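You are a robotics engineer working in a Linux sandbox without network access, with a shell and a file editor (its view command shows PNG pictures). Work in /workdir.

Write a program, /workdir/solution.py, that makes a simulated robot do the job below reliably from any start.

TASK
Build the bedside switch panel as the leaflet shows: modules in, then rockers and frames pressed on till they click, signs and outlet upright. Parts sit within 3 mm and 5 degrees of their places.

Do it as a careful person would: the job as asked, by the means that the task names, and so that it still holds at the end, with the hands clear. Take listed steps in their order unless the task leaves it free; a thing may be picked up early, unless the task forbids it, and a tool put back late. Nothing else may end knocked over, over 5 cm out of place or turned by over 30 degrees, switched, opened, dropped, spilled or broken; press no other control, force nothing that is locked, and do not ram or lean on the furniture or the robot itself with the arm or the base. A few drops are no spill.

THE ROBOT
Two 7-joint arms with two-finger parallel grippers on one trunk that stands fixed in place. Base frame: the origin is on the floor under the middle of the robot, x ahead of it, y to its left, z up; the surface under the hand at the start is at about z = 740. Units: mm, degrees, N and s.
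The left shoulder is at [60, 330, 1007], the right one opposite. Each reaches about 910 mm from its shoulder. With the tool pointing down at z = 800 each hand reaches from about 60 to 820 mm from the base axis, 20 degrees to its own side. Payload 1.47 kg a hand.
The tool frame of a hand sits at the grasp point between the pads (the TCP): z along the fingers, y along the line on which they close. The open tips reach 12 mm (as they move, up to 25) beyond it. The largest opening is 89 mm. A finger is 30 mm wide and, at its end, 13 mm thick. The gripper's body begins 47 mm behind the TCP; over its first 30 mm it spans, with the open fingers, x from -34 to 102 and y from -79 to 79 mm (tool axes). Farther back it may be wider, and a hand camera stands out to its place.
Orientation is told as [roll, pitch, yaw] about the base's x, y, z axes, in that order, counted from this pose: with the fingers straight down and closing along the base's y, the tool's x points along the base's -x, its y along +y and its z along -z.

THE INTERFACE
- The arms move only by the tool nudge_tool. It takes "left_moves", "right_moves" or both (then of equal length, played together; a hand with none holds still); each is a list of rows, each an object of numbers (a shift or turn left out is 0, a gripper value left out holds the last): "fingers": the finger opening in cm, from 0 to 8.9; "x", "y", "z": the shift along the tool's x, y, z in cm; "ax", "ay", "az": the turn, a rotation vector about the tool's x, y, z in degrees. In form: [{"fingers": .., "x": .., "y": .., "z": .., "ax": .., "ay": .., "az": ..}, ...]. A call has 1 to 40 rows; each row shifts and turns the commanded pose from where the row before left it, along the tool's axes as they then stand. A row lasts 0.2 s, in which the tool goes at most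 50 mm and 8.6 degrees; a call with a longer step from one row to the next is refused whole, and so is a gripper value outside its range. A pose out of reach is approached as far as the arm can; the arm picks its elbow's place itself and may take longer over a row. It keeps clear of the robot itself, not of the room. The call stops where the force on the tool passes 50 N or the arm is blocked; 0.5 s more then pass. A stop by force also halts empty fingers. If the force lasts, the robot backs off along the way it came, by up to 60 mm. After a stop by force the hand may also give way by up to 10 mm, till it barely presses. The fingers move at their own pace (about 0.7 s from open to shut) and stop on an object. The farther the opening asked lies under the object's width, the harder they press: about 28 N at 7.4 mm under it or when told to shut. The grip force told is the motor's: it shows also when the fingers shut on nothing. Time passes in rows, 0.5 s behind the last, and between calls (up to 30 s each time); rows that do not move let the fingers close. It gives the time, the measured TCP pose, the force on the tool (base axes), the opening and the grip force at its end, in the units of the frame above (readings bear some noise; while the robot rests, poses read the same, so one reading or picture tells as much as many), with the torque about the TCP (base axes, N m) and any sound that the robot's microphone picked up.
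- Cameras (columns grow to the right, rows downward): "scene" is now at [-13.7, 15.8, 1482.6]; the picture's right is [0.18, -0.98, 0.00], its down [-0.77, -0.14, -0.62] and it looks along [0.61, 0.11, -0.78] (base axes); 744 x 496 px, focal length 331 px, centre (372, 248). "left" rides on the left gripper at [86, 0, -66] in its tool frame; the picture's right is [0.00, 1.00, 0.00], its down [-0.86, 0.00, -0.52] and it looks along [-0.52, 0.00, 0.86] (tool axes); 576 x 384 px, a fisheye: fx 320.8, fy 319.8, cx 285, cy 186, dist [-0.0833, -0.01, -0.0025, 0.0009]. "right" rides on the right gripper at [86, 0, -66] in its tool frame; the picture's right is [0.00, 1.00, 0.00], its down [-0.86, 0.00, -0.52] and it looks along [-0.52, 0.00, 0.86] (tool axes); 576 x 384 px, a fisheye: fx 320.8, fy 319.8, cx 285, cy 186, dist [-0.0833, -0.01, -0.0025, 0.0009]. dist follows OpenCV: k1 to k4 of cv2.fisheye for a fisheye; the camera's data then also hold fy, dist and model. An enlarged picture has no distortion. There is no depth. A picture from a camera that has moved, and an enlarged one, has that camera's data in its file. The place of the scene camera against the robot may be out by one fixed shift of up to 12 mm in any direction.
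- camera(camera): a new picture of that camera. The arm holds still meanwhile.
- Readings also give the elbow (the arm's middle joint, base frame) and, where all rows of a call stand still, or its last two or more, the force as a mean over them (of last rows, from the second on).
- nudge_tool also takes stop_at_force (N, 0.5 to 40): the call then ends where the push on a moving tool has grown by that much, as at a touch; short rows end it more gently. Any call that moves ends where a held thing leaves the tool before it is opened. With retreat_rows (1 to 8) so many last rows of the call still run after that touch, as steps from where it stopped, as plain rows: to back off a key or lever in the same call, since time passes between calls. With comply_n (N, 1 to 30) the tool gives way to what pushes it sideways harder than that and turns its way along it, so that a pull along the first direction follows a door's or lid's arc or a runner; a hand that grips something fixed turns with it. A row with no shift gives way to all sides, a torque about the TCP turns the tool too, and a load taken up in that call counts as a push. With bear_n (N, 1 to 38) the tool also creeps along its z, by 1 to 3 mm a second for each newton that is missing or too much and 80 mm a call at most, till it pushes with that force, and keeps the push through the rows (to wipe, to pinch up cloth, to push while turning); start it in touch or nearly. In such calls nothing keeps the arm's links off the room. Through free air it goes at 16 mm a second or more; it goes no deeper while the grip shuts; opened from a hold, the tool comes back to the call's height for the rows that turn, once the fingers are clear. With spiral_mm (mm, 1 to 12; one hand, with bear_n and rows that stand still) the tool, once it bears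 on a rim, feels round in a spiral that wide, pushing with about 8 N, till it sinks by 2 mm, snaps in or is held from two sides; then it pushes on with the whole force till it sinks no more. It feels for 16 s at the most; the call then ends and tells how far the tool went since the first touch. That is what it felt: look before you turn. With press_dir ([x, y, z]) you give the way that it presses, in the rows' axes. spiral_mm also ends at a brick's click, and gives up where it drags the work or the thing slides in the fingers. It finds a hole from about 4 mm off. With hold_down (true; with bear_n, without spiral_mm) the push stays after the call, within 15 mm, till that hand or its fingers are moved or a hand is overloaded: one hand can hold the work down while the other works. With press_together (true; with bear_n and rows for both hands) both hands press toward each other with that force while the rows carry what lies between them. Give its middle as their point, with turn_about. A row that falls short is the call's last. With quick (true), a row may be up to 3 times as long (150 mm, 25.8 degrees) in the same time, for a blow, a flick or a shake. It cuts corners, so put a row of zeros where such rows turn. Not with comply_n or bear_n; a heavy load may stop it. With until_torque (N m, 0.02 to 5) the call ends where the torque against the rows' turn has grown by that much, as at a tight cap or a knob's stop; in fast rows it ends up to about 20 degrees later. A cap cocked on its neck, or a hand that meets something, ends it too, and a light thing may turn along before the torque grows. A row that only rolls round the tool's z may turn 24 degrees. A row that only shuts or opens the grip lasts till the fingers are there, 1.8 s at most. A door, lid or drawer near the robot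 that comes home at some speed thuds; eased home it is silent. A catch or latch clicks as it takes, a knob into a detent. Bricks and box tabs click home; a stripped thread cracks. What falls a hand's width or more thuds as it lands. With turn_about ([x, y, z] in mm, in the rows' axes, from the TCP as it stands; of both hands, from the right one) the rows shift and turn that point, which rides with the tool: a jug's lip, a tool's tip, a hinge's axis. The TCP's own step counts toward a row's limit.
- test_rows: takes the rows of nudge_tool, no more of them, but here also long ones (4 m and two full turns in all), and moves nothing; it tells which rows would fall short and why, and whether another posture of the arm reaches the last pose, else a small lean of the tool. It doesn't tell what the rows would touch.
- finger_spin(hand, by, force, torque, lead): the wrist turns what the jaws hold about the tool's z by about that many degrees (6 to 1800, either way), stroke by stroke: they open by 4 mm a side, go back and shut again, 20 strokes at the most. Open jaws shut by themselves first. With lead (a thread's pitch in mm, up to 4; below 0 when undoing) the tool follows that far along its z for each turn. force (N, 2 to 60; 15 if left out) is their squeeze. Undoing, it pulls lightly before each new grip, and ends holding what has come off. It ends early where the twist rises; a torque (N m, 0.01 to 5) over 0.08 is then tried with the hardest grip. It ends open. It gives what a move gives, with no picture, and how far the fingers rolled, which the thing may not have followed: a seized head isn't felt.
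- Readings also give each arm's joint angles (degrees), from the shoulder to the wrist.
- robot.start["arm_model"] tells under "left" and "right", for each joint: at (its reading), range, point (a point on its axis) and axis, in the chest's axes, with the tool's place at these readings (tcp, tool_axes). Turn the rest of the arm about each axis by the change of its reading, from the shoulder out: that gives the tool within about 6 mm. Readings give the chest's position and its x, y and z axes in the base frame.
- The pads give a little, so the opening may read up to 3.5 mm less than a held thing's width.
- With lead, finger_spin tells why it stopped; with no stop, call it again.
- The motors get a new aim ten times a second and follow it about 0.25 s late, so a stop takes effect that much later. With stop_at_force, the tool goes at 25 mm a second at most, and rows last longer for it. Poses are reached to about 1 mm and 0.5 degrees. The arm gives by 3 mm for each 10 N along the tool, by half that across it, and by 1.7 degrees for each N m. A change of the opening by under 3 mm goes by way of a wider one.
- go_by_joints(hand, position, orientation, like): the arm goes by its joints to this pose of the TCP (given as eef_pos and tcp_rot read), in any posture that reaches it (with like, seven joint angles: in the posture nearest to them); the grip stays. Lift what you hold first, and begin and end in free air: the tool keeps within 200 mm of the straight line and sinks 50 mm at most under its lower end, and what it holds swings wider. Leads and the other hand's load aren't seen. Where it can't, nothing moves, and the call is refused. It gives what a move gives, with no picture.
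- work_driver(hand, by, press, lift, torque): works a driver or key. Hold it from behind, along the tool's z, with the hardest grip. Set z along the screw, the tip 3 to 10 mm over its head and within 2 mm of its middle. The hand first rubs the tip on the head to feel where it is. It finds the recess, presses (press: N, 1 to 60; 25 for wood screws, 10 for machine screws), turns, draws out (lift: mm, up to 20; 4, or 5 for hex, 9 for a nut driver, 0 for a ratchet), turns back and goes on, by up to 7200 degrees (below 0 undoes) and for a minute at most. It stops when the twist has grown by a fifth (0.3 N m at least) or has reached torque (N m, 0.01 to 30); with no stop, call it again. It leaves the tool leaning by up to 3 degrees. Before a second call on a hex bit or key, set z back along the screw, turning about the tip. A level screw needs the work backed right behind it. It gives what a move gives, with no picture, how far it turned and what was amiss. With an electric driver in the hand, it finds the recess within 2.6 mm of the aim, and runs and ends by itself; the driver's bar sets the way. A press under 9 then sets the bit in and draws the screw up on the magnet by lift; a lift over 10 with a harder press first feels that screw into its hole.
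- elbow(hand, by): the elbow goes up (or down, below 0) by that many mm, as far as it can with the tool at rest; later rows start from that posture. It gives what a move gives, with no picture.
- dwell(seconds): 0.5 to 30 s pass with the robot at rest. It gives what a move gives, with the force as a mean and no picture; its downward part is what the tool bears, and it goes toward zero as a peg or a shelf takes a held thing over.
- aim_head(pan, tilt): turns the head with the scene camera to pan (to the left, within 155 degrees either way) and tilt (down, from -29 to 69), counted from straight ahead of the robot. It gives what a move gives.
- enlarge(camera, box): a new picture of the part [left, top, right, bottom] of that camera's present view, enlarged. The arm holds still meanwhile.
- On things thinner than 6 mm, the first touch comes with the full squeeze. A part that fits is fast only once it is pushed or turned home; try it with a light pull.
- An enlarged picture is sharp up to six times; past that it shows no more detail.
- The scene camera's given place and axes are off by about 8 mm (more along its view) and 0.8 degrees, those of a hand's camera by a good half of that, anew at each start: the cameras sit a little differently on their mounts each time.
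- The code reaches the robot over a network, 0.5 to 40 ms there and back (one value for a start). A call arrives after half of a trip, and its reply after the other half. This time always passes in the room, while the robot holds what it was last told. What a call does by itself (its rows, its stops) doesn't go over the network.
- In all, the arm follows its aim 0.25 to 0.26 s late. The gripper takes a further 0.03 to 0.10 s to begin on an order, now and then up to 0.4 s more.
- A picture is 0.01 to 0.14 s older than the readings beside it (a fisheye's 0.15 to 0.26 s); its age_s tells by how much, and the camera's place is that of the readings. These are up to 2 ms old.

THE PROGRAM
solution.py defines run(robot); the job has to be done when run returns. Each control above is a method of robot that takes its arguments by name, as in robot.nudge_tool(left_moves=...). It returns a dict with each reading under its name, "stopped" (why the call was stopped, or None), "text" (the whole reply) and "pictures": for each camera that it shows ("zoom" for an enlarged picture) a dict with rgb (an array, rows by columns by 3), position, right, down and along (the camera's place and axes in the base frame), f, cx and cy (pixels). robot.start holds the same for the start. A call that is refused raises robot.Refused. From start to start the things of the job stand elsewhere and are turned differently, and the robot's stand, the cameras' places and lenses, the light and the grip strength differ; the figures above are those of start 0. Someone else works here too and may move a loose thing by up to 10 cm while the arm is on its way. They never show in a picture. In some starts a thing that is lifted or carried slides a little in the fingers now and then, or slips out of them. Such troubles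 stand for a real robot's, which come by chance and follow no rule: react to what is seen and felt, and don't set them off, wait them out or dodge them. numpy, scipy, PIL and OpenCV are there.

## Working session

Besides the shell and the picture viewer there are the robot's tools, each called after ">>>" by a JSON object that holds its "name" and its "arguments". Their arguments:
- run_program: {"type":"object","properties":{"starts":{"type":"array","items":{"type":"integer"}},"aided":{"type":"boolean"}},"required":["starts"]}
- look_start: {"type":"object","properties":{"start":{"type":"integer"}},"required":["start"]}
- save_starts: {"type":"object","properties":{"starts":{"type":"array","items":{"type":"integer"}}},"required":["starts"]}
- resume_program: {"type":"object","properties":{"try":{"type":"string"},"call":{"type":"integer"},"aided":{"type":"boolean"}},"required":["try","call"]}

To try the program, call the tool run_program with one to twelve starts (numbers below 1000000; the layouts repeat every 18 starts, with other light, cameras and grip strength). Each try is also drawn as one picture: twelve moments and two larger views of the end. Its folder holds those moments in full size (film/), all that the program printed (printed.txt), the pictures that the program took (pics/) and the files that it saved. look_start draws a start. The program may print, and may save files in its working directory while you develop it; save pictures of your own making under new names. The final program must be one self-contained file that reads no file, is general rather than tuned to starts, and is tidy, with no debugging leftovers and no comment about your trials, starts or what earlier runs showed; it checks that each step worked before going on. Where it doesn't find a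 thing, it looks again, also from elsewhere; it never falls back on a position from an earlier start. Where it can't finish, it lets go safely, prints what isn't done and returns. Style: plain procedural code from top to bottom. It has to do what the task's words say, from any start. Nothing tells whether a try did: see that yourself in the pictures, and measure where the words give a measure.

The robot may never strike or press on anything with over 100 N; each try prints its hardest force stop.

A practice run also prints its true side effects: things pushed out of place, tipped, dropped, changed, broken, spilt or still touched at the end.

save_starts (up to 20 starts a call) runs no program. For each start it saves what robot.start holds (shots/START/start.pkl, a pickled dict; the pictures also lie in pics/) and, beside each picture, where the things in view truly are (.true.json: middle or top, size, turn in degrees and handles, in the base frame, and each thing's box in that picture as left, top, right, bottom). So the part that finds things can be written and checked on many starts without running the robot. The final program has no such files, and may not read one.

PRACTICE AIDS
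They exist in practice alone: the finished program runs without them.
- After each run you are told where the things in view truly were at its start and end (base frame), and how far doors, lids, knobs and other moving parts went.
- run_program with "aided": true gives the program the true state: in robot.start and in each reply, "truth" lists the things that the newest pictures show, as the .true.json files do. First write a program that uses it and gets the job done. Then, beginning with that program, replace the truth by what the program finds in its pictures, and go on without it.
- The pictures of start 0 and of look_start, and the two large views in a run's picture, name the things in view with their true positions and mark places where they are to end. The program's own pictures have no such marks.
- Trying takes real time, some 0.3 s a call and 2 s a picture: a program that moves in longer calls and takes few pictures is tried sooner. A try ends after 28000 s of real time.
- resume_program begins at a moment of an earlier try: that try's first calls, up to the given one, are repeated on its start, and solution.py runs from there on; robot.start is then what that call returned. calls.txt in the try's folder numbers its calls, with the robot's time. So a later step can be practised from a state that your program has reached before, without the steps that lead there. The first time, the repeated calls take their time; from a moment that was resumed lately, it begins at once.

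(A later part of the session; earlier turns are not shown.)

```bash
cd /workdir; cat src/01*.py src/02*.py src/03*.py
```

```text
"""Builds the bedside switch panel: modules in, then rockers, then frames pressed on.

The head camera finds the panel and the parts. The hand cameras, calibrated on the panel, measure
each part before it is gripped, in the fingers over its place, and again once it is in. A part
that leans, lies, is hemmed in or is out of one hand's reach is first put down on a free spot.

Units are mm, degrees, N and s; a pose is a 4 x 4 matrix. The axes of the panel and of each part
are: x to the right, y toward the upper edge, z out of the face.
"""
import itertools
import math
from types import SimpleNamespace as Record

import cv2
import numpy as np
from numpy.lib.stride_tricks import sliding_window_view
from scipy.optimize import least_squares
from scipy.spatial.transform import Rotation


# ---------------------------------------------------------------- geometry

X, Y, Z = np.eye(3)
CORNERS = np.array(list(itertools.product((0, 1), repeat=3)))


def turn(vector):
    return cv2.Rodrigues(np.radians(np.asarray(vector, float)))[0]


def turn_vector(axes):
    return Rotation.from_matrix(axes[:3, :3]).as_rotvec(degrees=True)


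def pose(place=(0, 0, 0), axes=np.eye(3)):
    result = np.eye(4)
    result[:3, :3], result[:3, 3] = axes[:3, :3], place
    return result


def inverse(at):
    return pose(-at[:3, :3].T @ at[:3, 3], at[:3, :3].T)


def moved(at, points):
    return points @ at[:3, :3].T + at[:3, 3]


def shifted(at, by):
    return pose(at[:3, 3] + by, at)


def length(vectors):
    return np.linalg.norm(vectors, axis=-1)


def wrapped(angle):
    return (angle + 180) % 360 - 180


def bearing(vector):
    return math.degrees(math.atan2(vector[1], vector[0]))


def angle_between(first, second):
    return math.degrees(math.atan2(length(np.cross(first, second)), np.dot(first, second)))


def alike(first, second, distance, angle):
    return length((first - second)[:3, 3]) < distance and length(turn_vector(inverse(first) @ second)) < angle


def block(width, depth, low, high, x=0.0, y=0.0):
    """A box along the axes, as its lowest and highest corner."""
    return np.array([[x - width / 2, y - depth / 2, low], [x + width / 2, y + depth / 2, high]])


def corners(blocks):
    return np.reshape(blocks, (-1, 2, 3))[:, CORNERS, [0, 1, 2]].reshape(-1, 3)


def edges(*blocks):
    """The edges of boxes or flat rectangles, each as its two ends."""
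    pairs = [(a, b) for a in range(8) for b in range(a) if a ^ b in (1, 2, 4)]
    found = np.unique(np.concatenate([corners(one)[pairs] for one in blocks]), axis=0)
    return found[length(found[:, 0] - found[:, 1]) > 0]


def hidden(points, eyes, blocks):
    """For each eye, which of the points lie behind one of the blocks."""
    rays = (np.asarray(eyes)[..., None, :] - points + 1e-6).astype(np.float32)
    result = np.zeros(rays.shape[:-1], bool)
    for low, high in blocks:
        first = (low + 0.02 - points).astype(np.float32) / rays
        second = (high - 0.02 - points).astype(np.float32) / rays
        enter, leave = np.minimum(first, second).max(-1), np.maximum(first, second).min(-1)
        result |= (enter < leave) & (leave > 0) & (enter < 1)
    return result


# ---------------------------------------------------------------- the things and the leaflet's plan

TABLE_TOP, MAT_TOP, PANEL_TOP = 740.0, 750.0, 778.0
BAYS = (-133.5, -44.5, 44.5, 133.5)


def shape(painted, lines, spacing=4.0):
    """A thing to look for: sample points along its lines and on the faces of its painted blocks."""
    points, ways, shares = [], [], []
    for start, end in lines:
        size = length(end - start)
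        count = max(1, round(size / spacing))
        points += [start + (end - start) * (k + 0.5) / count for k in range(count)]
        ways += [(end - start) / size] * count
        shares += [size / count] * count
    spots, facings, paints = [], [], []
    for paint, (low, high) in painted:
        for axis, side in itertools.product(range(3), (0, 1)) if paint else ():
            size = np.where(np.arange(3) == axis, 1, high - low)
            counts = np.ceil(size / (1.6 * spacing)).astype(int)
            if size.min() >= 1:
                grid = low + (np.indices(counts).reshape(3, -1).T + 0.5) / counts * size
                grid[:, axis] = (low, high)[side][axis]
                spots += list(grid)
                facings += [np.eye(3)[axis] * size.prod() / len(grid)] * len(grid)
                paints += [PAINTS.index(paint)] * len(grid)
    blocks = np.array([one for _, one in painted]).reshape(-1, 2, 3)
    return Record(blocks=blocks, corners=corners(blocks), points=np.array(points), ways=np.array(ways),
                  shares=np.array(shares), spots=np.reshape(spots, (-1, 3)),
                  facings=np.reshape(facings, (-1, 3)), paints=np.array(paints, int))


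def part_shape(family, painted, lines, hull, grip, bars=()):
    """A part also has a hull, and handles: blocks of it, each with an axis along which fingers can close on it."""
    result = shape(painted, lines)
    result.family, result.hull, result.handles = family, np.array(hull), [(grip, 1), (grip, 0), *bars]
    result.middle = np.array([0, 0, result.hull[:, 1, 2].max() / 2])
    return result


def switch_module(width):
    body, flange, toggle = block(width - 2.6, 41.4, 0, 22.2), block(width, 48.8, 22.2, 29.8), block(8, 13.5, 29.8, 34)
    return part_shape("module", [("grey", body), ("grey", flange), ("cream", toggle)],
                      edges(body, flange, toggle), [body, flange, toggle], flange)


def outlet_module():
    body, face = block(56.7, 41.4, 0, 22.3), block(59.9, 50, 22.3, 36)
    slots = [block(2.5, 8.5, 36, 36, 0, -2)] + [block(4.5, 7, 36, 36, x, 13) for x in (-7.5, 7.5)]
    slants = [[[side * 6 + gap, -10, 36], [side * 10 + gap, -17.5, 36]] for side in (-1, 1) for gap in (-1.3, 1.3)]
    holes = [("dark", one + [[0, 0, 0], [0, 0, 0.1]]) for one in slots]
    return part_shape("outlet", [("grey", body), ("white", face)] + holes,
                      np.concatenate([edges(body, face, *slots), slants]), [body, face], face)


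def rocker(width, colour):
    plate, sign, dash = block(width, 50, 0, 8), block(width, 38, 7.8, 8, 0, 6), block(width / 2, 3, 7.8, 8, 0, -19.1)
    border = [[[-width / 2, -13, 8], [width / 2, -13, 8]]]
    prints = edges(block(width / 2, 3, 8, 8, 0, -19.1), block(9, 15, 0, 0))
    return part_shape("rocker", [("white", block(width, 50, 0, 7.9)), (colour, sign), ("dark", dash)],
                      np.concatenate([edges(plate), border, prints]), [plate], plate)


def cover_frame():
    bars = [block(85.8, 17.15, 0, 12, 0, y) for y in (-34.325, 34.325)]
    bars += [block(12.2, 51.5, 0, 12, x) for x in (-36.8, 36.8)]
    outside = block(85.8, 85.8, 0, 12)
    return part_shape("frame", [("white", bar) for bar in bars], edges(outside, block(61.4, 51.5, 0, 12)), bars, outside,
                      zip(bars, (1, 1, 0, 0)))


PAINTS = ("grey", "cream", "white", "dark", "red", "green", "blue", "orange", "yellow", "purple")
SHAPES = {
    "wide module": switch_module(29.2), "narrow module": switch_module(19.2), "outlet": outlet_module(),
    "red rocker": rocker(29.5, "red"), "green rocker": rocker(29.5, "green"), "blue rocker": rocker(29.5, "blue"),
    "orange rocker": rocker(29.5, "orange"), "yellow rocker": rocker(19.5, "yellow"),
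    "purple rocker": rocker(19.5, "purple"), "frame": cover_frame()}

PANEL_BODY = block(398.7, 119.2, -28, 0)
RAILS = [block(72, 15.3, 0, 0, x, y) for x in BAYS for y in (-30.25, 30.25)]
LABEL = block(90, 11, 0, 0, 0, -51.8)
PANEL = shape([(None, PANEL_BODY)], edges(*RAILS, LABEL, block(398.7, 119.2, 0, 0)))
MAT_BODY = block(778, 315.6, -10, 0)
TABLE_AREA = block(1000, 540, -10, -10, -60, 68)
MAT = shape([], edges(block(778, 315.6, 0, 0), block(768, 305.6, 0, 0)), 10)
LEAFLET_BODY, LEAFLET_LEAN = block(423, 302, -6, 0, 0, 151), 60
LEAFLET = shape([], edges(block(423, 302, 0, 0, 0, 151)), 8)
LEAFLET_FOOT = shape([], np.array([[[-211.5, 0, 0], [211.5, 0, 0]]] + [[[x, 0, 0], [x, 120, 0]] for x in (-211.5, 211.5)]))


def seat_for(kind, x, offset=0.0):
    """A part's place in the panel, the height from which it is guided, and how far off its middle it is
    gripped, so that the fingers pass the neighbour that is already in."""
    depth, rim = {"module": (-22, 0), "outlet": (-22, 0), "rocker": (8, 12), "frame": (0, 16)}[SHAPES[kind].family]
    return Record(kind=kind, at=pose((x, 0, depth)), guided=rim - depth, offset=offset)


WIDE_PLACES = [(bay + x, offset) for bay in BAYS[:2] for x, offset in ((-15.2, 0), (15.2, 4))]
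NARROW_PLACES = [(BAYS[2], 0), (BAYS[2] - 20.3, -8), (BAYS[2] + 20.3, 8)]
LEAFLET_STEPS = [
    [seat_for("wide module", *place) for place in WIDE_PLACES],
    [seat_for("outlet", BAYS[3])] + [seat_for("narrow module", *place) for place in NARROW_PLACES],
    [seat_for(colour + " rocker", *place) for colour, place in zip(("red", "green", "blue", "orange"), WIDE_PLACES)],
    [seat_for(colour + " rocker", *place) for colour, place in zip(("yellow", "yellow", "purple"), NARROW_PLACES)],
    [seat_for("frame", bay) for bay in BAYS]]


# ---------------------------------------------------------------- pictures

DOWNWARD = np.diag([1.0, -1.0, -1.0])
MAP_SCALE = 1.5


def logarithm(rgb):
    return np.log(rgb.astype(np.float32) + 20)


def view_of(picture):
    """A picture with its pinhole camera. It is kept as logarithms, so that shade only adds a constant."""
    u, _, v = np.linalg.svd(np.array([picture["right"], picture["down"], picture["along"]]).T)
    return Record(image=logarithm(picture["rgb"]), eye=pose(picture["position"], u @ v), f=picture["f"],
                  centre=np.array([picture["cx"], picture["cy"]]) - 0.5, screens=[], white=np.zeros(3))


def project(view, points):
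    local = (points - view.eye[:3, 3]) @ view.eye[:3, :3]
    return local[..., :2] / np.maximum(local[..., 2:], 1e-3) * view.f + view.centre


def rays(view, pixels):
    local = np.concatenate([(pixels - view.centre) / view.f, np.ones_like(pixels[..., :1])], -1)
    return local @ view.eye[:3, :3].T


def on_level(view, pixels, level):
    ways = rays(view, np.asarray(pixels, float))
    return view.eye[:3, 3] + ways * (level - view.eye[2, 3]) / ways[..., 2:]


def lens(view):
    return np.array([[view.f, 0, view.centre[0]], [0, view.f, view.centre[1]], [0, 0, 1]])


def redrawn(view, axes, f, centre, size):
    """The view as another camera at the same place would see it; not a number where it shows nothing."""
    result = Record(**{**vars(view), "eye": pose(view.eye[:3, 3], axes), "f": f, "centre": np.asarray(centre, float)})
    warp = lens(result) @ axes.T @ view.eye[:3, :3] @ np.linalg.inv(lens(view))
    result.image = cv2.warpPerspective(view.image, warp, tuple(int(n) for n in size), borderValue=(np.nan,) * 3)
    return result


def from_above(view, middle, reach, scale=MAP_SCALE):
    """The view redrawn so that the level plane through the middle shows true to scale."""
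    offset = (middle - view.eye[:3, 3]) @ DOWNWARD
    half = np.ceil(np.broadcast_to(reach, 2) * scale)
    fineness = view.f / length(offset) / scale
    if fineness > 1.5:
        view = Record(**{**vars(view), "image": cv2.GaussianBlur(view.image, (0, 0), 0.35 * fineness)})
    return redrawn(view, DOWNWARD, scale * offset[2], half - scale * offset[:2], 2 * half + 1)


def stitched(whole, tiles):
    """One sharp view from enlarged tiles, each brought to the exposure of the whole picture."""
    f = tiles[0].f
    centres = np.array([tile.centre * f / tile.f for tile in tiles])
    centre = centres.max(0)
    size = centre - centres.min(0) + tiles[0].image.shape[1::-1]
    result = redrawn(whole, whole.eye[:3, :3], f, centre, size)
    for tile in tiles:
        image = redrawn(tile, whole.eye[:3, :3], f, centre, size).image
        own, wanted = (np.exp(one[::4, ::4, 1]) - 20 for one in (image, result.image))
        lit = (own > 40) & (own < 245) & (wanted > 0)
        gain = float(np.median(wanted[lit] / own[lit])) if lit.any() else 1.0
        np.copyto(result.image, logarithm((np.exp(image) - 20) * gain), where=np.isfinite(image))
    return result


def sample(image, pixels):
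    pixels = pixels.astype(np.float32)
    return cv2.remap(image, pixels[..., 0], pixels[..., 1], cv2.INTER_LINEAR, borderValue=(np.nan,) * 3)


def in_sight(view, thing, at, points):
    """Which of a thing's points neither the thing itself nor one of the view's screens hides."""
    eye = view.eye[:3, 3]
    clear = ~hidden(points, moved(inverse(at), eye), thing.blocks)
    for place, blocks in view.screens:
        clear &= ~hidden(moved(inverse(place) @ at, points), moved(inverse(place), eye), blocks)
    return clear


def match_edges(view, thing, at, radius):
    """Pairs a thing's edge points with the picture's nearest edges, at most a radius (mm) away.

    Gives the points, the normals of the planes through the camera and those edges, and weights."""
    clear = in_sight(view, thing, at, thing.points)
    points, ways, shares = thing.points[clear], thing.ways[clear], thing.shares[clear]
    if len(points) == 0:
        return points, points, shares
    pixels = project(view, moved(at, points))
    along = project(view, moved(at, points + ways)) - pixels
    scales = view.f / length(moved(at, points) - view.eye[:3, 3])
    along /= length(along)[:, None] + 1e-9
    across = along[:, ::-1] * [1, -1]
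    spans = np.maximum(radius * scales, 2.0)
    steps = np.arange(-math.ceil(min(spans.max(), 40)) - 3, math.ceil(min(spans.max(), 40)) + 3.1, 0.5)
    lines = pixels[:, None] + steps[:, None] * across[:, None]
    strides = (along * np.maximum(0.4 * scales, 0.8)[:, None])[:, None]
    profiles = np.mean([sample(view.image, lines + k * strides) for k in (-2, -1, 0, 1, 2)], axis=0)
    slope = np.gradient(np.exp(-0.5 * (np.arange(-5, 6) / 1.6) ** 2) / 4)[None]
    strengths = np.nan_to_num(length(cv2.filter2D(profiles, -1, slope))) * 2
    peaks = (strengths > np.roll(strengths, 1, 1)) & (strengths >= np.roll(strengths, -1, 1))
    peaks &= (np.abs(steps) <= spans[:, None]) & (strengths > 0.012)
    merits = peaks * np.sqrt(np.minimum(strengths, 0.25)) * np.exp(-(steps / spans[:, None]) ** 2)
    best, rows = merits.argmax(1), np.arange(len(points))
    before, peak, after = (strengths[rows, best + k] for k in (-1, 0, 1))
    offsets = steps[best] + 0.25 * (before - after) / np.minimum(before - 2 * peak + after, -1e-9)
    found = merits[rows, best] > 0
    spots = (pixels + offsets[:, None] * across)[found]
    normals = np.cross(rays(view, spots), rays(view, spots + along[found]))
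    return points[found], normals / length(normals)[:, None], (shares * np.minimum(peak / 0.06, 1))[found]


def fit(thing, guess, views, radii, spread, anchor=np.eye(4), level=None):
    """Moves a thing from a guessed pose till its edges lie on those of the views.

    The spread tells how far it may shift and turn along the axes of the anchor, a pose in the thing's
    frame. A level (height, spread) tells where its lowest corner rests."""
    base, state = guess @ anchor, np.zeros(6)
    spread = np.asarray(spread, float)
    at = guess
    for radius in radii:
        matches = [(view.eye[:3, 3], view.f, *match_edges(view, thing, at, radius)) for view in views]
        for _ in range(3):
            pivot = moved(at, anchor[:3, 3])
            rows, misses = [np.diag(1 / spread)], [state / spread]
            for eye, f, points, normals, weights in matches:
                places = moved(at, points)
                miss = ((places - eye) * normals).sum(1)
                noise = np.maximum(radius / 3, 0.6 * length(places - eye) / f)
                weights = np.sqrt(weights / 8 / (1 + (miss / noise) ** 2) ** 2) / noise
                rows.append(levers(base, places - pivot, normals) * weights[:, None])
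                misses.append(miss * weights)
            if level:
                places = moved(at, thing.corners)
                lowest = places[places[:, 2] < places[:, 2].min() + 1.5].mean(0)
                rows.append(levers(base, (lowest - pivot)[None], Z[None]) / level[1])
                misses.append([(places[:, 2].min() - level[0]) / level[1]])
            state -= np.linalg.lstsq(np.concatenate(rows), np.concatenate(misses), rcond=None)[0]
            at = base @ pose(state[:3], turn(state[3:])) @ inverse(anchor)
    return at


def levers(axes, arms, normals):
    """How fast points leave their planes as a thing shifts along the axes and turns about them."""
    return np.hstack([normals @ axes[:3, :3], np.radians(np.cross(arms, normals) @ axes[:3, :3])])


def agreement(view, thing, at, within):
    """The share of a thing's edges in sight that the picture shows at their place."""
    points, normals, weights = match_edges(view, thing, at, 1.5 * within)
    close = np.abs(((moved(at, points) - view.eye[:3, 3]) * normals).sum(1)) < within
    shown = np.isfinite(sample(view.image, project(view, moved(at, thing.points))[None])[0, :, 0])
    return weights[close].sum() / max(thing.shares[shown & in_sight(view, thing, at, thing.points)].sum(), 40)
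```

```bash
cd /workdir; cat src/04*.py src/05*.py
```

```text
# ---------------------------------------------------------------- finding things in pictures

EDGE_WAYS = 8
COLOURS = {"red": (5, 1.0), "orange": (36, 1.2), "yellow": (54, 1.4), "green": (132, 0.68), "blue": (208, 0.95),
           "purple": (276, 0.6)}


def ramp(values, zero, one):
    return np.clip((values - zero) / (one - zero), 0, 1)


def paint_maps(view, close=False):
    """For each paint, how much each pixel looks like it, from 0 to 1.

    From close by the edges tell enough, and the paints are judged mildly, for the hand's shade and for glare."""
    image = np.nan_to_num(view.image - view.white.astype(np.float32))
    red, green, blue = np.moveaxis(cv2.GaussianBlur(image, (0, 0), 0.8), 2, 0)
    warmth, tint = red - blue, green - (red + blue) / 2
    hue, depth = np.degrees(np.arctan2(1.732 * (green - blue), 2 * red - green - blue)), np.hypot(0.866 * warmth, tint)
    above_ground = green - cv2.blur(green, (31, 31))
    plain = ramp(np.abs(tint), 0.11, 0.05)
    maps = {"grey": plain * ramp(warmth, -0.14, -0.07) * ramp(warmth, 0.12, 0.05),
            "white": plain * ramp(np.abs(warmth), 0.17, 0.08) * ramp(above_ground, -0.5, 0),
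            "cream": ramp(above_ground, 0.05, 0.2) * ramp(depth, 0.35, 0.2), "dark": ramp(above_ground, -0.1, -0.4)}
    if close:
        maps["grey"] = maps["white"] = ramp(np.abs(tint), 0.16, 0.08) * ramp(warmth, -0.35, -0.2) * ramp(warmth, 0.5, 0.3)
    glare = 0.8 * ramp(np.nan_to_num(view.image).min(2), 5.35, 5.5)
    for paint, (own_hue, own_depth) in COLOURS.items():
        tolerance = ((24, 9) if close else (14, 7)) if own_hue < 60 else (35, 20)
        enough = ramp(depth, 0.08, 0.25) if close else ramp(depth / own_depth, 0.35, 0.6)
        maps[paint] = np.maximum(enough * ramp(np.abs(wrapped(hue - own_hue)), *tolerance), glare * close)
    return maps


def evidence(view, close=False):
    """Layers that tell for each pixel how much it speaks for an edge of each way, and for each paint."""
    image = cv2.GaussianBlur(view.image, (0, 0), 0.6)
    known = cv2.erode(np.isfinite(image[..., 0]).astype(np.uint8), np.ones((3, 3)))
    for place, blocks in view.screens:
        known[silhouette(view, place, blocks)] = 0
    dx, dy = (np.nan_to_num(cv2.Sobel(image, -1, k, 1 - k)) / 8 for k in (1, 0))
    crests = cv2.Canny(*(np.int16(d * 4000) for d in (dx, dy)), 20, 40, L2gradient=True) > 0
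    xx, yy, xy = (dx * dx).sum(2), (dy * dy).sum(2), (dx * dy).sum(2)
    way = np.arctan2(2 * xy, xx - yy) / (2 * np.pi) * EDGE_WAYS + EDGE_WAYS / 2
    strength = crests * ramp(np.sqrt(xx + yy), 0.008, 0.05)
    lines = [strength * ramp(np.abs((way - k + EDGE_WAYS / 2) % EDGE_WAYS - EDGE_WAYS / 2), 1.4, 0.7)
             for k in range(EDGE_WAYS)]
    clutter = np.minimum(cv2.GaussianBlur(strength, (0, 0), 1.0) * 2.5, 1)
    maps = paint_maps(view, close)
    paints = [2 * maps[paint] - 1 - clutter * (paint in ("grey", "white")) for paint in PAINTS]
    sharp, soft = ([np.minimum(cv2.GaussianBlur(line, (0, 0), blur) * 2.6 * blur, 1) - 0.4 for line in lines]
                   for blur in (1.1, 2.2))
    sharp, soft = (np.array(layers + paints, np.float32) * known for layers in (sharp, soft))
    return Record(view=view, sharp=sharp, soft=np.ascontiguousarray(soft[:, ::2, ::2]), known=known)


def silhouette(view, at, blocks):
    mask = np.zeros(view.image.shape[:2], np.uint8)
    for one in blocks:
        outline = np.clip(project(view, moved(at, corners(one))), -1e4, 1e4)
        cv2.fillConvexPoly(mask, cv2.convexHull(np.round(outline * 8).astype(np.int32)), 1, shift=3)
    return mask > 0


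def probes(view, thing, poses):
    """For each pose: the pixel, the evidence layer and the weight of each of a thing's sample points."""
    axes, places = poses[:, :3, :3], poses[:, None, :3, 3]
    eyes = (view.eye[:3, 3] - places) @ axes
    points = np.concatenate([thing.points, thing.spots])
    pixels = project(view, points @ axes.transpose(0, 2, 1) + places)
    along = project(view, (thing.points + thing.ways) @ axes.transpose(0, 2, 1) + places) - pixels[:, :len(thing.points)]
    ways = np.round(np.arctan2(along[..., 1], along[..., 0]) / np.pi * EDGE_WAYS).astype(int) % EDGE_WAYS
    layers = np.hstack([ways, np.tile(thing.paints + EDGE_WAYS, (len(poses), 1))])
    sights = eyes / length(eyes)[..., None]
    weights = np.hstack([thing.shares * np.sqrt(1 - (sights[:, 0] @ thing.ways.T) ** 2),
                         0.06 * np.abs(sights[:, 0] @ thing.facings.T)])
    return pixels, layers, weights * ~hidden(points, eyes[:, 0], thing.blocks)


def worth(maps, thing, at):
    """How much the picture speaks for a thing at a pose, and which share that is of the most it could."""
    (pixels,), (layers,), (weights,) = probes(maps.view, thing, at[None])
    columns, rows = np.clip(np.round(pixels).astype(int), 0, np.array(maps.known.shape[::-1]) - 1).T
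    total = weights @ maps.sharp[layers, rows, columns]
    most = weights * np.where(layers < EDGE_WAYS, 0.6, 1)
    return total, total / max(most @ maps.known[rows, columns], 0.4 * most.sum())


def sweep(maps, thing, poses, reach):
    """Slides each pose about within reach and gives them at their best places, the best first."""
    steps = round(reach * MAP_SCALE / 2)
    windows = sliding_window_view(maps.soft, (2 * steps + 1,) * 2, (1, 2))
    results = []
    for at, pixels, layers, weights in zip(poses, *probes(maps.view, thing, np.array(poses))):
        columns, rows = np.round(pixels / 2).astype(int).T - steps
        use = (weights > 0) & (rows >= 0) & (columns >= 0) & (rows < windows.shape[1]) & (columns < windows.shape[2])
        totals = np.tensordot(weights[use].astype(np.float32), windows[layers[use], rows[use], columns[use]], 1)
        row, column = np.unravel_index(totals.argmax(), totals.shape)
        results.append((totals.max(), shifted(at, np.array([column - steps, steps - row, 0]) * 2 / MAP_SCALE)))
    return sorted(results, key=lambda result: -result[0])


def rough_panel(view):
    """Where the panel is in a view: a red plate but for its bays and its label."""
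    scale = 0.25
    above = from_above(view, np.array([520, 60, PANEL_TOP]), (520, 720), 4 * scale)
    redness = ramp(np.nan_to_num(above.image[..., 0] - above.image[..., 1]), 0.25, 0.5)
    redness = cv2.resize(redness, None, fx=0.25, fy=0.25, interpolation=cv2.INTER_AREA)
    layers = [(PANEL_BODY, 1), (LABEL, -3)] + [(block(60, 76, 0, 0, x), -1.2) for x in BAYS]
    best = []
    for yaw in range(0, 360, 4):
        pattern = np.zeros((111, 111), np.float32)
        for one, value in layers:
            outline = (corners(one) @ turn(Z * yaw).T @ DOWNWARD)[:, :2] * scale + 55
            cv2.fillConvexPoly(pattern, cv2.convexHull(np.round(outline * 8).astype(np.int32)), value, shift=3)
        _, score, _, spot = cv2.minMaxLoc(cv2.matchTemplate(redness, pattern, cv2.TM_CCORR))
        best.append((score, yaw, spot))
    score, yaw, spot = max(best)
    return pose(on_level(above, (np.array(spot) + 55.375) * 4, PANEL_TOP), turn(Z * yaw)), score


def find_leaflet(view, mat):
    """The leaflet leans back behind the mat. Gives its pose and how well its outline agrees."""
    guess = mat @ pose((0, 240, -8))
    maps = evidence(from_above(view, guess[:3, 3], (330, 400)))
    poses = [guess @ pose(axes=turn(Z * yaw) @ turn(X * LEAFLET_LEAN)) for yaw in range(-20, 21)]
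    found = []
    for _, at in sweep(maps, LEAFLET_FOOT, poses, 100)[:5]:
        for _ in range(2):
            at = fit(LEAFLET, at, [view], (12, 8, 5, 3, 2), (12, 12, 1, 0.5, 0.2, 2), pose(axes=turn(X * -LEAFLET_LEAN)))
        found.append((agreement(view, LEAFLET, at, 2.5), at))
    return max(found, key=lambda one: one[0])[::-1]


def inside(at, body, points, margin=0.0):
    """Which points lie over a level block that is grown by a margin."""
    local = moved(inverse(at), points)[..., :2]
    return ((local > body[0, :2] - margin) & (local < body[1, :2] + margin)).all(-1)


def ground(job, points, margin=0.0):
    return np.select([inside(job.panel, PANEL_BODY, points, margin), inside(job.mat, MAT_BODY, points, margin)],
                     [PANEL_TOP, MAT_TOP], TABLE_TOP)


def lowest(thing, at):
    return moved(at, thing.corners)[:, 2].min()


def lean(at):
    """How far a thing is from lying square on one of its sides."""
    return math.degrees(math.acos(min(np.abs(at[2, :3]).max(), 1)))


def attitudes(thing, fallen):
    """The ways in which a part may rest: upright, leaning, on a side and, after a fall, any way up."""
    leans = [Y * angle for angle in (-38, -19, 19, 38)] + [X * angle for angle in (-17, 17)]
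    tips = {"module": [Z * 0, Y * 87, Y * 72] + leans[1:3] + leans[4:], "outlet": [Z * 0] + leans[1:3] + leans[4:],
            "rocker": [Z * 0, Y * 180, Y * 90, Y * -90] + leans,
            "frame": [Z * 0, X * 10, X * -10, Y * 10, Y * -10]}[thing.family]
    if fallen and thing.family != "frame":
        tips += [Y * 90, Y * -90, X * 90, X * -90, Y * 165, Y * -165, Y * 50, Y * -50, X * 45, X * -45]
    return [turn(Z * yaw) @ turn(tip) for tip in tips
            for yaw in range(0, 180 if thing.family == "frame" or thing.family == "module" and length(tip) < 20 else 360,
                             6 if thing.family == "frame" else 10)]


def strangeness(job, thing, at, level):
    """A toll on poses in which a part would float, lean on nothing or reach into what it rests on."""
    points = moved(at, np.concatenate([thing.points, thing.corners]))
    middle = moved(at, thing.middle)
    sunk = max((ground(job, points, -3) - points[:, 2]).max() - 2.5, 0)
    floats = ground(job, middle, 4) < level
    free = np.ptp(ground(job, points, 6)) == 0 and level > TABLE_TOP
    return min(0.04 * sunk + 0.3 * floats + ramp(lean(at), 4, 8) * (0.25 if free else 0.04), 0.8)


def locate(job, kinds, view, spot, reach, guesses=(), fallen=False):
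    """The part of one of these kinds that best explains the view about a spot."""
    sharp = view.f / length(spot - view.eye[:3, 3]) > 2.5
    maps = evidence(from_above(view, spot, reach + 95), sharp)
    radii = (4, 3, 2, 1.2, 0.8) if sharp else (3, 2, 1.5)
    best = Record(worth=-math.inf, quality=0, agreement=0)
    for kind in kinds:
        thing = SHAPES[kind]
        poses = [pose(spot - axes @ thing.middle, axes) for axes in attitudes(thing, fallen)]
        starts = []
        for _, at in sweep(maps, thing, poses, reach)[:60]:
            if len(starts) < 5 + 2 * sharp and not any(alike(at, other, 30, 18) for other in starts):
                starts.append(at)
        for start in [*guesses, *starts]:
            middle, eye = moved(start, thing.middle), view.eye[:3, 3]
            for level in np.unique(ground(job, middle + 35 * (2 * CORNERS - 1))):
                at = shifted(start, (middle - eye) * (level - lowest(thing, start)) / (middle[2] - eye[2]))
                tip = 10 if sharp or lean(at) > 5 or level == TABLE_TOP else 2
                at = fit(thing, at, [view], radii, (8, 8, 8, tip, tip, 10), pose(thing.middle, at[:3, :3].T),
                         (level, 2.0 if sharp else 0.3))
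                total, quality = worth(maps, thing, at)
                total -= abs(total) * strangeness(job, thing, at, level)
                if total > best.worth:
                    best = Record(kind=kind, at=at, worth=total, quality=quality, agreement=agreement(view, thing, at, 0.8))
    return best


def blobs(mask, core, ring=None):
    """How well a round patch about each pixel is filled, less how well a ring around it is (radii in mm)."""
    distance = np.hypot(*np.mgrid[-60:61:2, -60:61:2])
    kernel = np.zeros_like(distance)
    for radii, sign in ((core, 1), (ring, -1)):
        if radii:
            patch = (distance >= radii[0]) & (distance <= radii[1])
            kernel += sign * patch / patch.sum()
    return cv2.filter2D(mask, -1, kernel)


def survey(job, view, missing, fallen=False):
    """Looks for parts of the missing kinds on the table; the view's screens cover all that is known.

    Gives the parts that it found, and those that it is in doubt about."""
    middle = job.mat[:3, 3] + Z * 10
    above = from_above(view, middle, (330, 590))
    maps = paint_maps(above)
    bright = ramp(np.nan_to_num(above.image[..., 1] - view.white[1], nan=-1), 0.06, 0.17)
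    maps["white"] *= bright
    maps["grey"] *= (1 - bright) * ramp(np.nan_to_num(above.image[..., 1] - view.white[1], nan=-2), -1, -0.6)
    crests = cv2.Canny(np.uint8(np.nan_to_num(above.image - 3).clip(0, 2.55) * 100), 20, 50)
    busy = ramp(cv2.blur(crests / np.float32(255), (67, 67)) * MAP_SCALE, 0.03, 0.06)
    small = redrawn(above, DOWNWARD, above.f / 3, (above.centre - 1) / 3, np.array(bright.shape[::-1]) // 3)
    maps = {paint: cv2.resize(one * busy, small.image.shape[1::-1], interpolation=cv2.INTER_AREA) for paint, one in maps.items()}
    rounds = [(["frame"], "white", (33, 43), (0, 22)), (["outlet"], "white", (0, 24), (48, 56))]
    rounds += [([paint + " rocker"], paint, (0, 10), (32, 40)) for paint in COLOURS]
    rounds += [(["wide module", "narrow module"], "grey", (0, 14), (40, 48))]
    rounds += [([paint + " rocker" for paint in COLOURS], "white", (0, 9), (32, 40))]
    missing, found, doubts = list(missing), [], []
    free = silhouette(small, job.mat, [TABLE_AREA + Z * 10]) & ~silhouette(small, job.leaflet, [LEAFLET_BODY])
    for kinds, paint, core, ring in rounds:
        tried = np.zeros(free.shape, np.uint8)
        failures = 0
        while failures < 5 and set(kinds) & set(missing):
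            for place, blocks in view.screens:
                free &= ~silhouette(small, place, blocks)
            promise = blobs(maps[paint] * free, core, ring) * free * (tried == 0)
            _, top, _, pixel = cv2.minMaxLoc(promise)
            if top < 0.08:
                break
            spot = on_level(small, pixel, middle[2])
            part = locate(job, [kind for kind in kinds if kind in missing or "module" in kind], view, spot, 20, (), fallen)
            cv2.circle(tried, pixel, 12, 1, -1)
            TRACE.append((kinds, spot, top, part))  # DEBUG
            phantom = any(kind == part.kind and alike(at, part.at, 20, 360) for kind, at in job.phantoms)
            if phantom or part.kind not in missing or part.quality < (0.34 if part.at[2, 2] > 0.7 else 0.42):
                doubts += [] if phantom else [part]
                failures += 1
                continue
            missing.remove(part.kind)
            found.append(part)
            view.screens.append((part.at, SHAPES[part.kind].hull))
    return found, doubts


TRACE = []  # DEBUG


# ---------------------------------------------------------------- the arms

SHOULDERS = {"left": np.array([60.0, 330, 1007]), "right": np.array([60.0, -330, 1007])}
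SIDES = {"left": 1, "right": -1}
TOOL_DOWN = np.diag([-1.0, 1.0, -1.0])
WIDEST = 89.0
SQUEEZE = 7.5


def fingertip(opening):
    """How far the fingers reach beyond the TCP."""
    return float(np.interp(opening, (0, 20, 35, 50, 62, 75, 89), (24.5, 25.5, 24.8, 23, 20.7, 17.3, 12.3)))


def finger_blocks(narrow, wide):
    """The room that the fingers take at all openings between two."""
    end, middle, stroke = fingertip(narrow), (narrow + wide) / 4, (wide - narrow) / 2
    return np.array([one for side in (-1, 1) for one in (
        block(30, 13 + stroke, end - 42, end, 0, side * (middle + 6.5)),
        block(40, 26 + stroke, -60, end - 38, 0, side * (middle + 19)))])


def call(job, control, **arguments):
    reply = getattr(job.robot, control)(**arguments)
    job.readings.update(reply)
    job.clicks += "snap" in reply["text"] or "click" in reply["text"]
    return reply


def tool(job, hand):
    """The measured pose of a tool, corrected by what is known of that arm's error."""
    axes = Rotation.from_euler("xyz", job.readings[hand + "_tcp_rot"], degrees=True).as_matrix()
    return job.bias[hand] @ pose(job.readings[hand + "_eef_pos"], axes @ TOOL_DOWN)


def opening_of(job, hand):
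    return job.readings[hand + "_opening"]


def posture(hand, at):
    """A tool's tip away from straight down, and its roll: at 0 its camera is on the side away from the shoulder."""
    axis = np.cross(-Z, at[:3, 2])
    tip = axis / (length(axis) + 1e-9) * angle_between(-Z, at[:3, 2])
    return tip, wrapped(bearing(turn(-tip) @ at[:3, 0]) - bearing(at[:3, 3] - SHOULDERS[hand]))


def tool_pose(hand, place, roll, tip=(0, 0, 0)):
    return pose(place, turn(tip) @ turn(Z * (roll + bearing(place - SHOULDERS[hand]) + 180)) @ TOOL_DOWN)


def between(hand, start, end, count):
    """Poses at even steps along a straight line; the wrist turns the way that keeps it off its stops."""
    (first_tip, first_roll), (last_tip, last_roll) = posture(hand, start), posture(hand, end)
    return [tool_pose(hand, start[:3, 3] + share * (end - start)[:3, 3], first_roll + share * (last_roll - first_roll),
                      first_tip + share * (last_tip - first_tip)) for share in np.linspace(0, 1, count + 1)]


def path(hand, start, end, step):
    """The poses after the start along a straight line, at steps short enough for rows."""
    count = max(1, math.ceil(length((end - start)[:3, 3]) / step))
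    while True:
        poses = between(hand, start, end, count)
        largest = max(length(turn_vector(inverse(one) @ other)) for one, other in zip(poses, poses[1:]))
        if largest <= 8.4:
            return poses[1:]
        count = math.ceil(count * largest / 8.3)


def rows_along(poses):
    steps = [inverse(one) @ other for one, other in zip(poses, poses[1:])]
    return [dict(zip(("x", "y", "z", "ax", "ay", "az"), np.r_[step[:3, 3] / 10, turn_vector(step)].tolist()))
            for step in steps]


def glide(job, hand, *targets, step=45.0, opening=None, **options):
    """Takes a tool along straight lines through the targets. Gives the reply of the last call."""
    poses = [job.aim[hand]]
    for target in targets:
        poses += path(hand, poses[-1], target, step)
    rows = rows_along(poses)
    if opening is not None:
        rows[0]["fingers"] = min(opening, WIDEST) / 10
    for first in range(0, len(rows), 40):
        reply = call(job, "nudge_tool", **{hand + "_moves": rows[first:first + 40]}, **options)
        if reply["stopped"] or "out of reach" in reply["text"]:
            job.aim[hand] = tool(job, hand)
            return reply
    job.aim[hand] = targets[-1]
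    return reply


def go_by_joints(job, hand, target, like=None):
    """Goes to a pose in the posture nearest to a given one, else with the elbow up. Gives the reply, or None."""
    own, side = inverse(job.bias[hand]) @ target, SIDES[hand]
    angles = Rotation.from_matrix(own[:3, :3] @ TOOL_DOWN).as_euler("xyz", degrees=True)
    elbow_up = [-side * bearing(target[:3, 3] - SHOULDERS[hand]), 0, 0, 130, 0, 30, side * posture(hand, target)[1]]
    try:
        reply = call(job, "go_by_joints", hand=hand, position=own[:3, 3].tolist(), orientation=angles.tolist(),
                     like=like or elbow_up)
    except job.robot.Refused:
        return None
    job.aim[hand] = tool(job, hand) if reply["stopped"] else target
    return reply


def swing(job, hand, target):
    """Crosses free air by the joints, in stages short enough to keep near the straight line."""
    start = job.aim[hand]
    count = math.ceil(max(length((target - start)[:3, 3]) / 230, angle_between(start[:3, 2], target[:3, 2]) / 25, 1))
    for stop in between(hand, start, target, count)[1:]:
        if (go_by_joints(job, hand, stop) or glide(job, hand, stop))["stopped"]:
            return


def settle(job, hand, target, within):
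    """The last few millimetres to a pose in free air; by its joints the arm gets there more exactly."""
    for _ in range(3):
        if not go_by_joints(job, hand, target, job.readings[hand + "_joint angles"]):
            glide(job, hand, target, step=5)
        if length((tool(job, hand) - target)[:2, 3]) < within:
            return


def set_fingers(job, hand, opening):
    call(job, "nudge_tool", **{hand + "_moves": [{"fingers": min(opening, WIDEST) / 10}]})


def bear(job, hand, force, rows=3, **options):
    """Pushes along the fingers with a force."""
    reply = call(job, "nudge_tool", **{hand + "_moves": [{}] * rows}, bear_n=force, **options)
    job.aim[hand] = tool(job, hand)
    return reply


def rest_pose(hand):
    return pose((200, 620 * SIDES[hand], 1060), turn(Z * -110 * SIDES[hand]) @ TOOL_DOWN)
```

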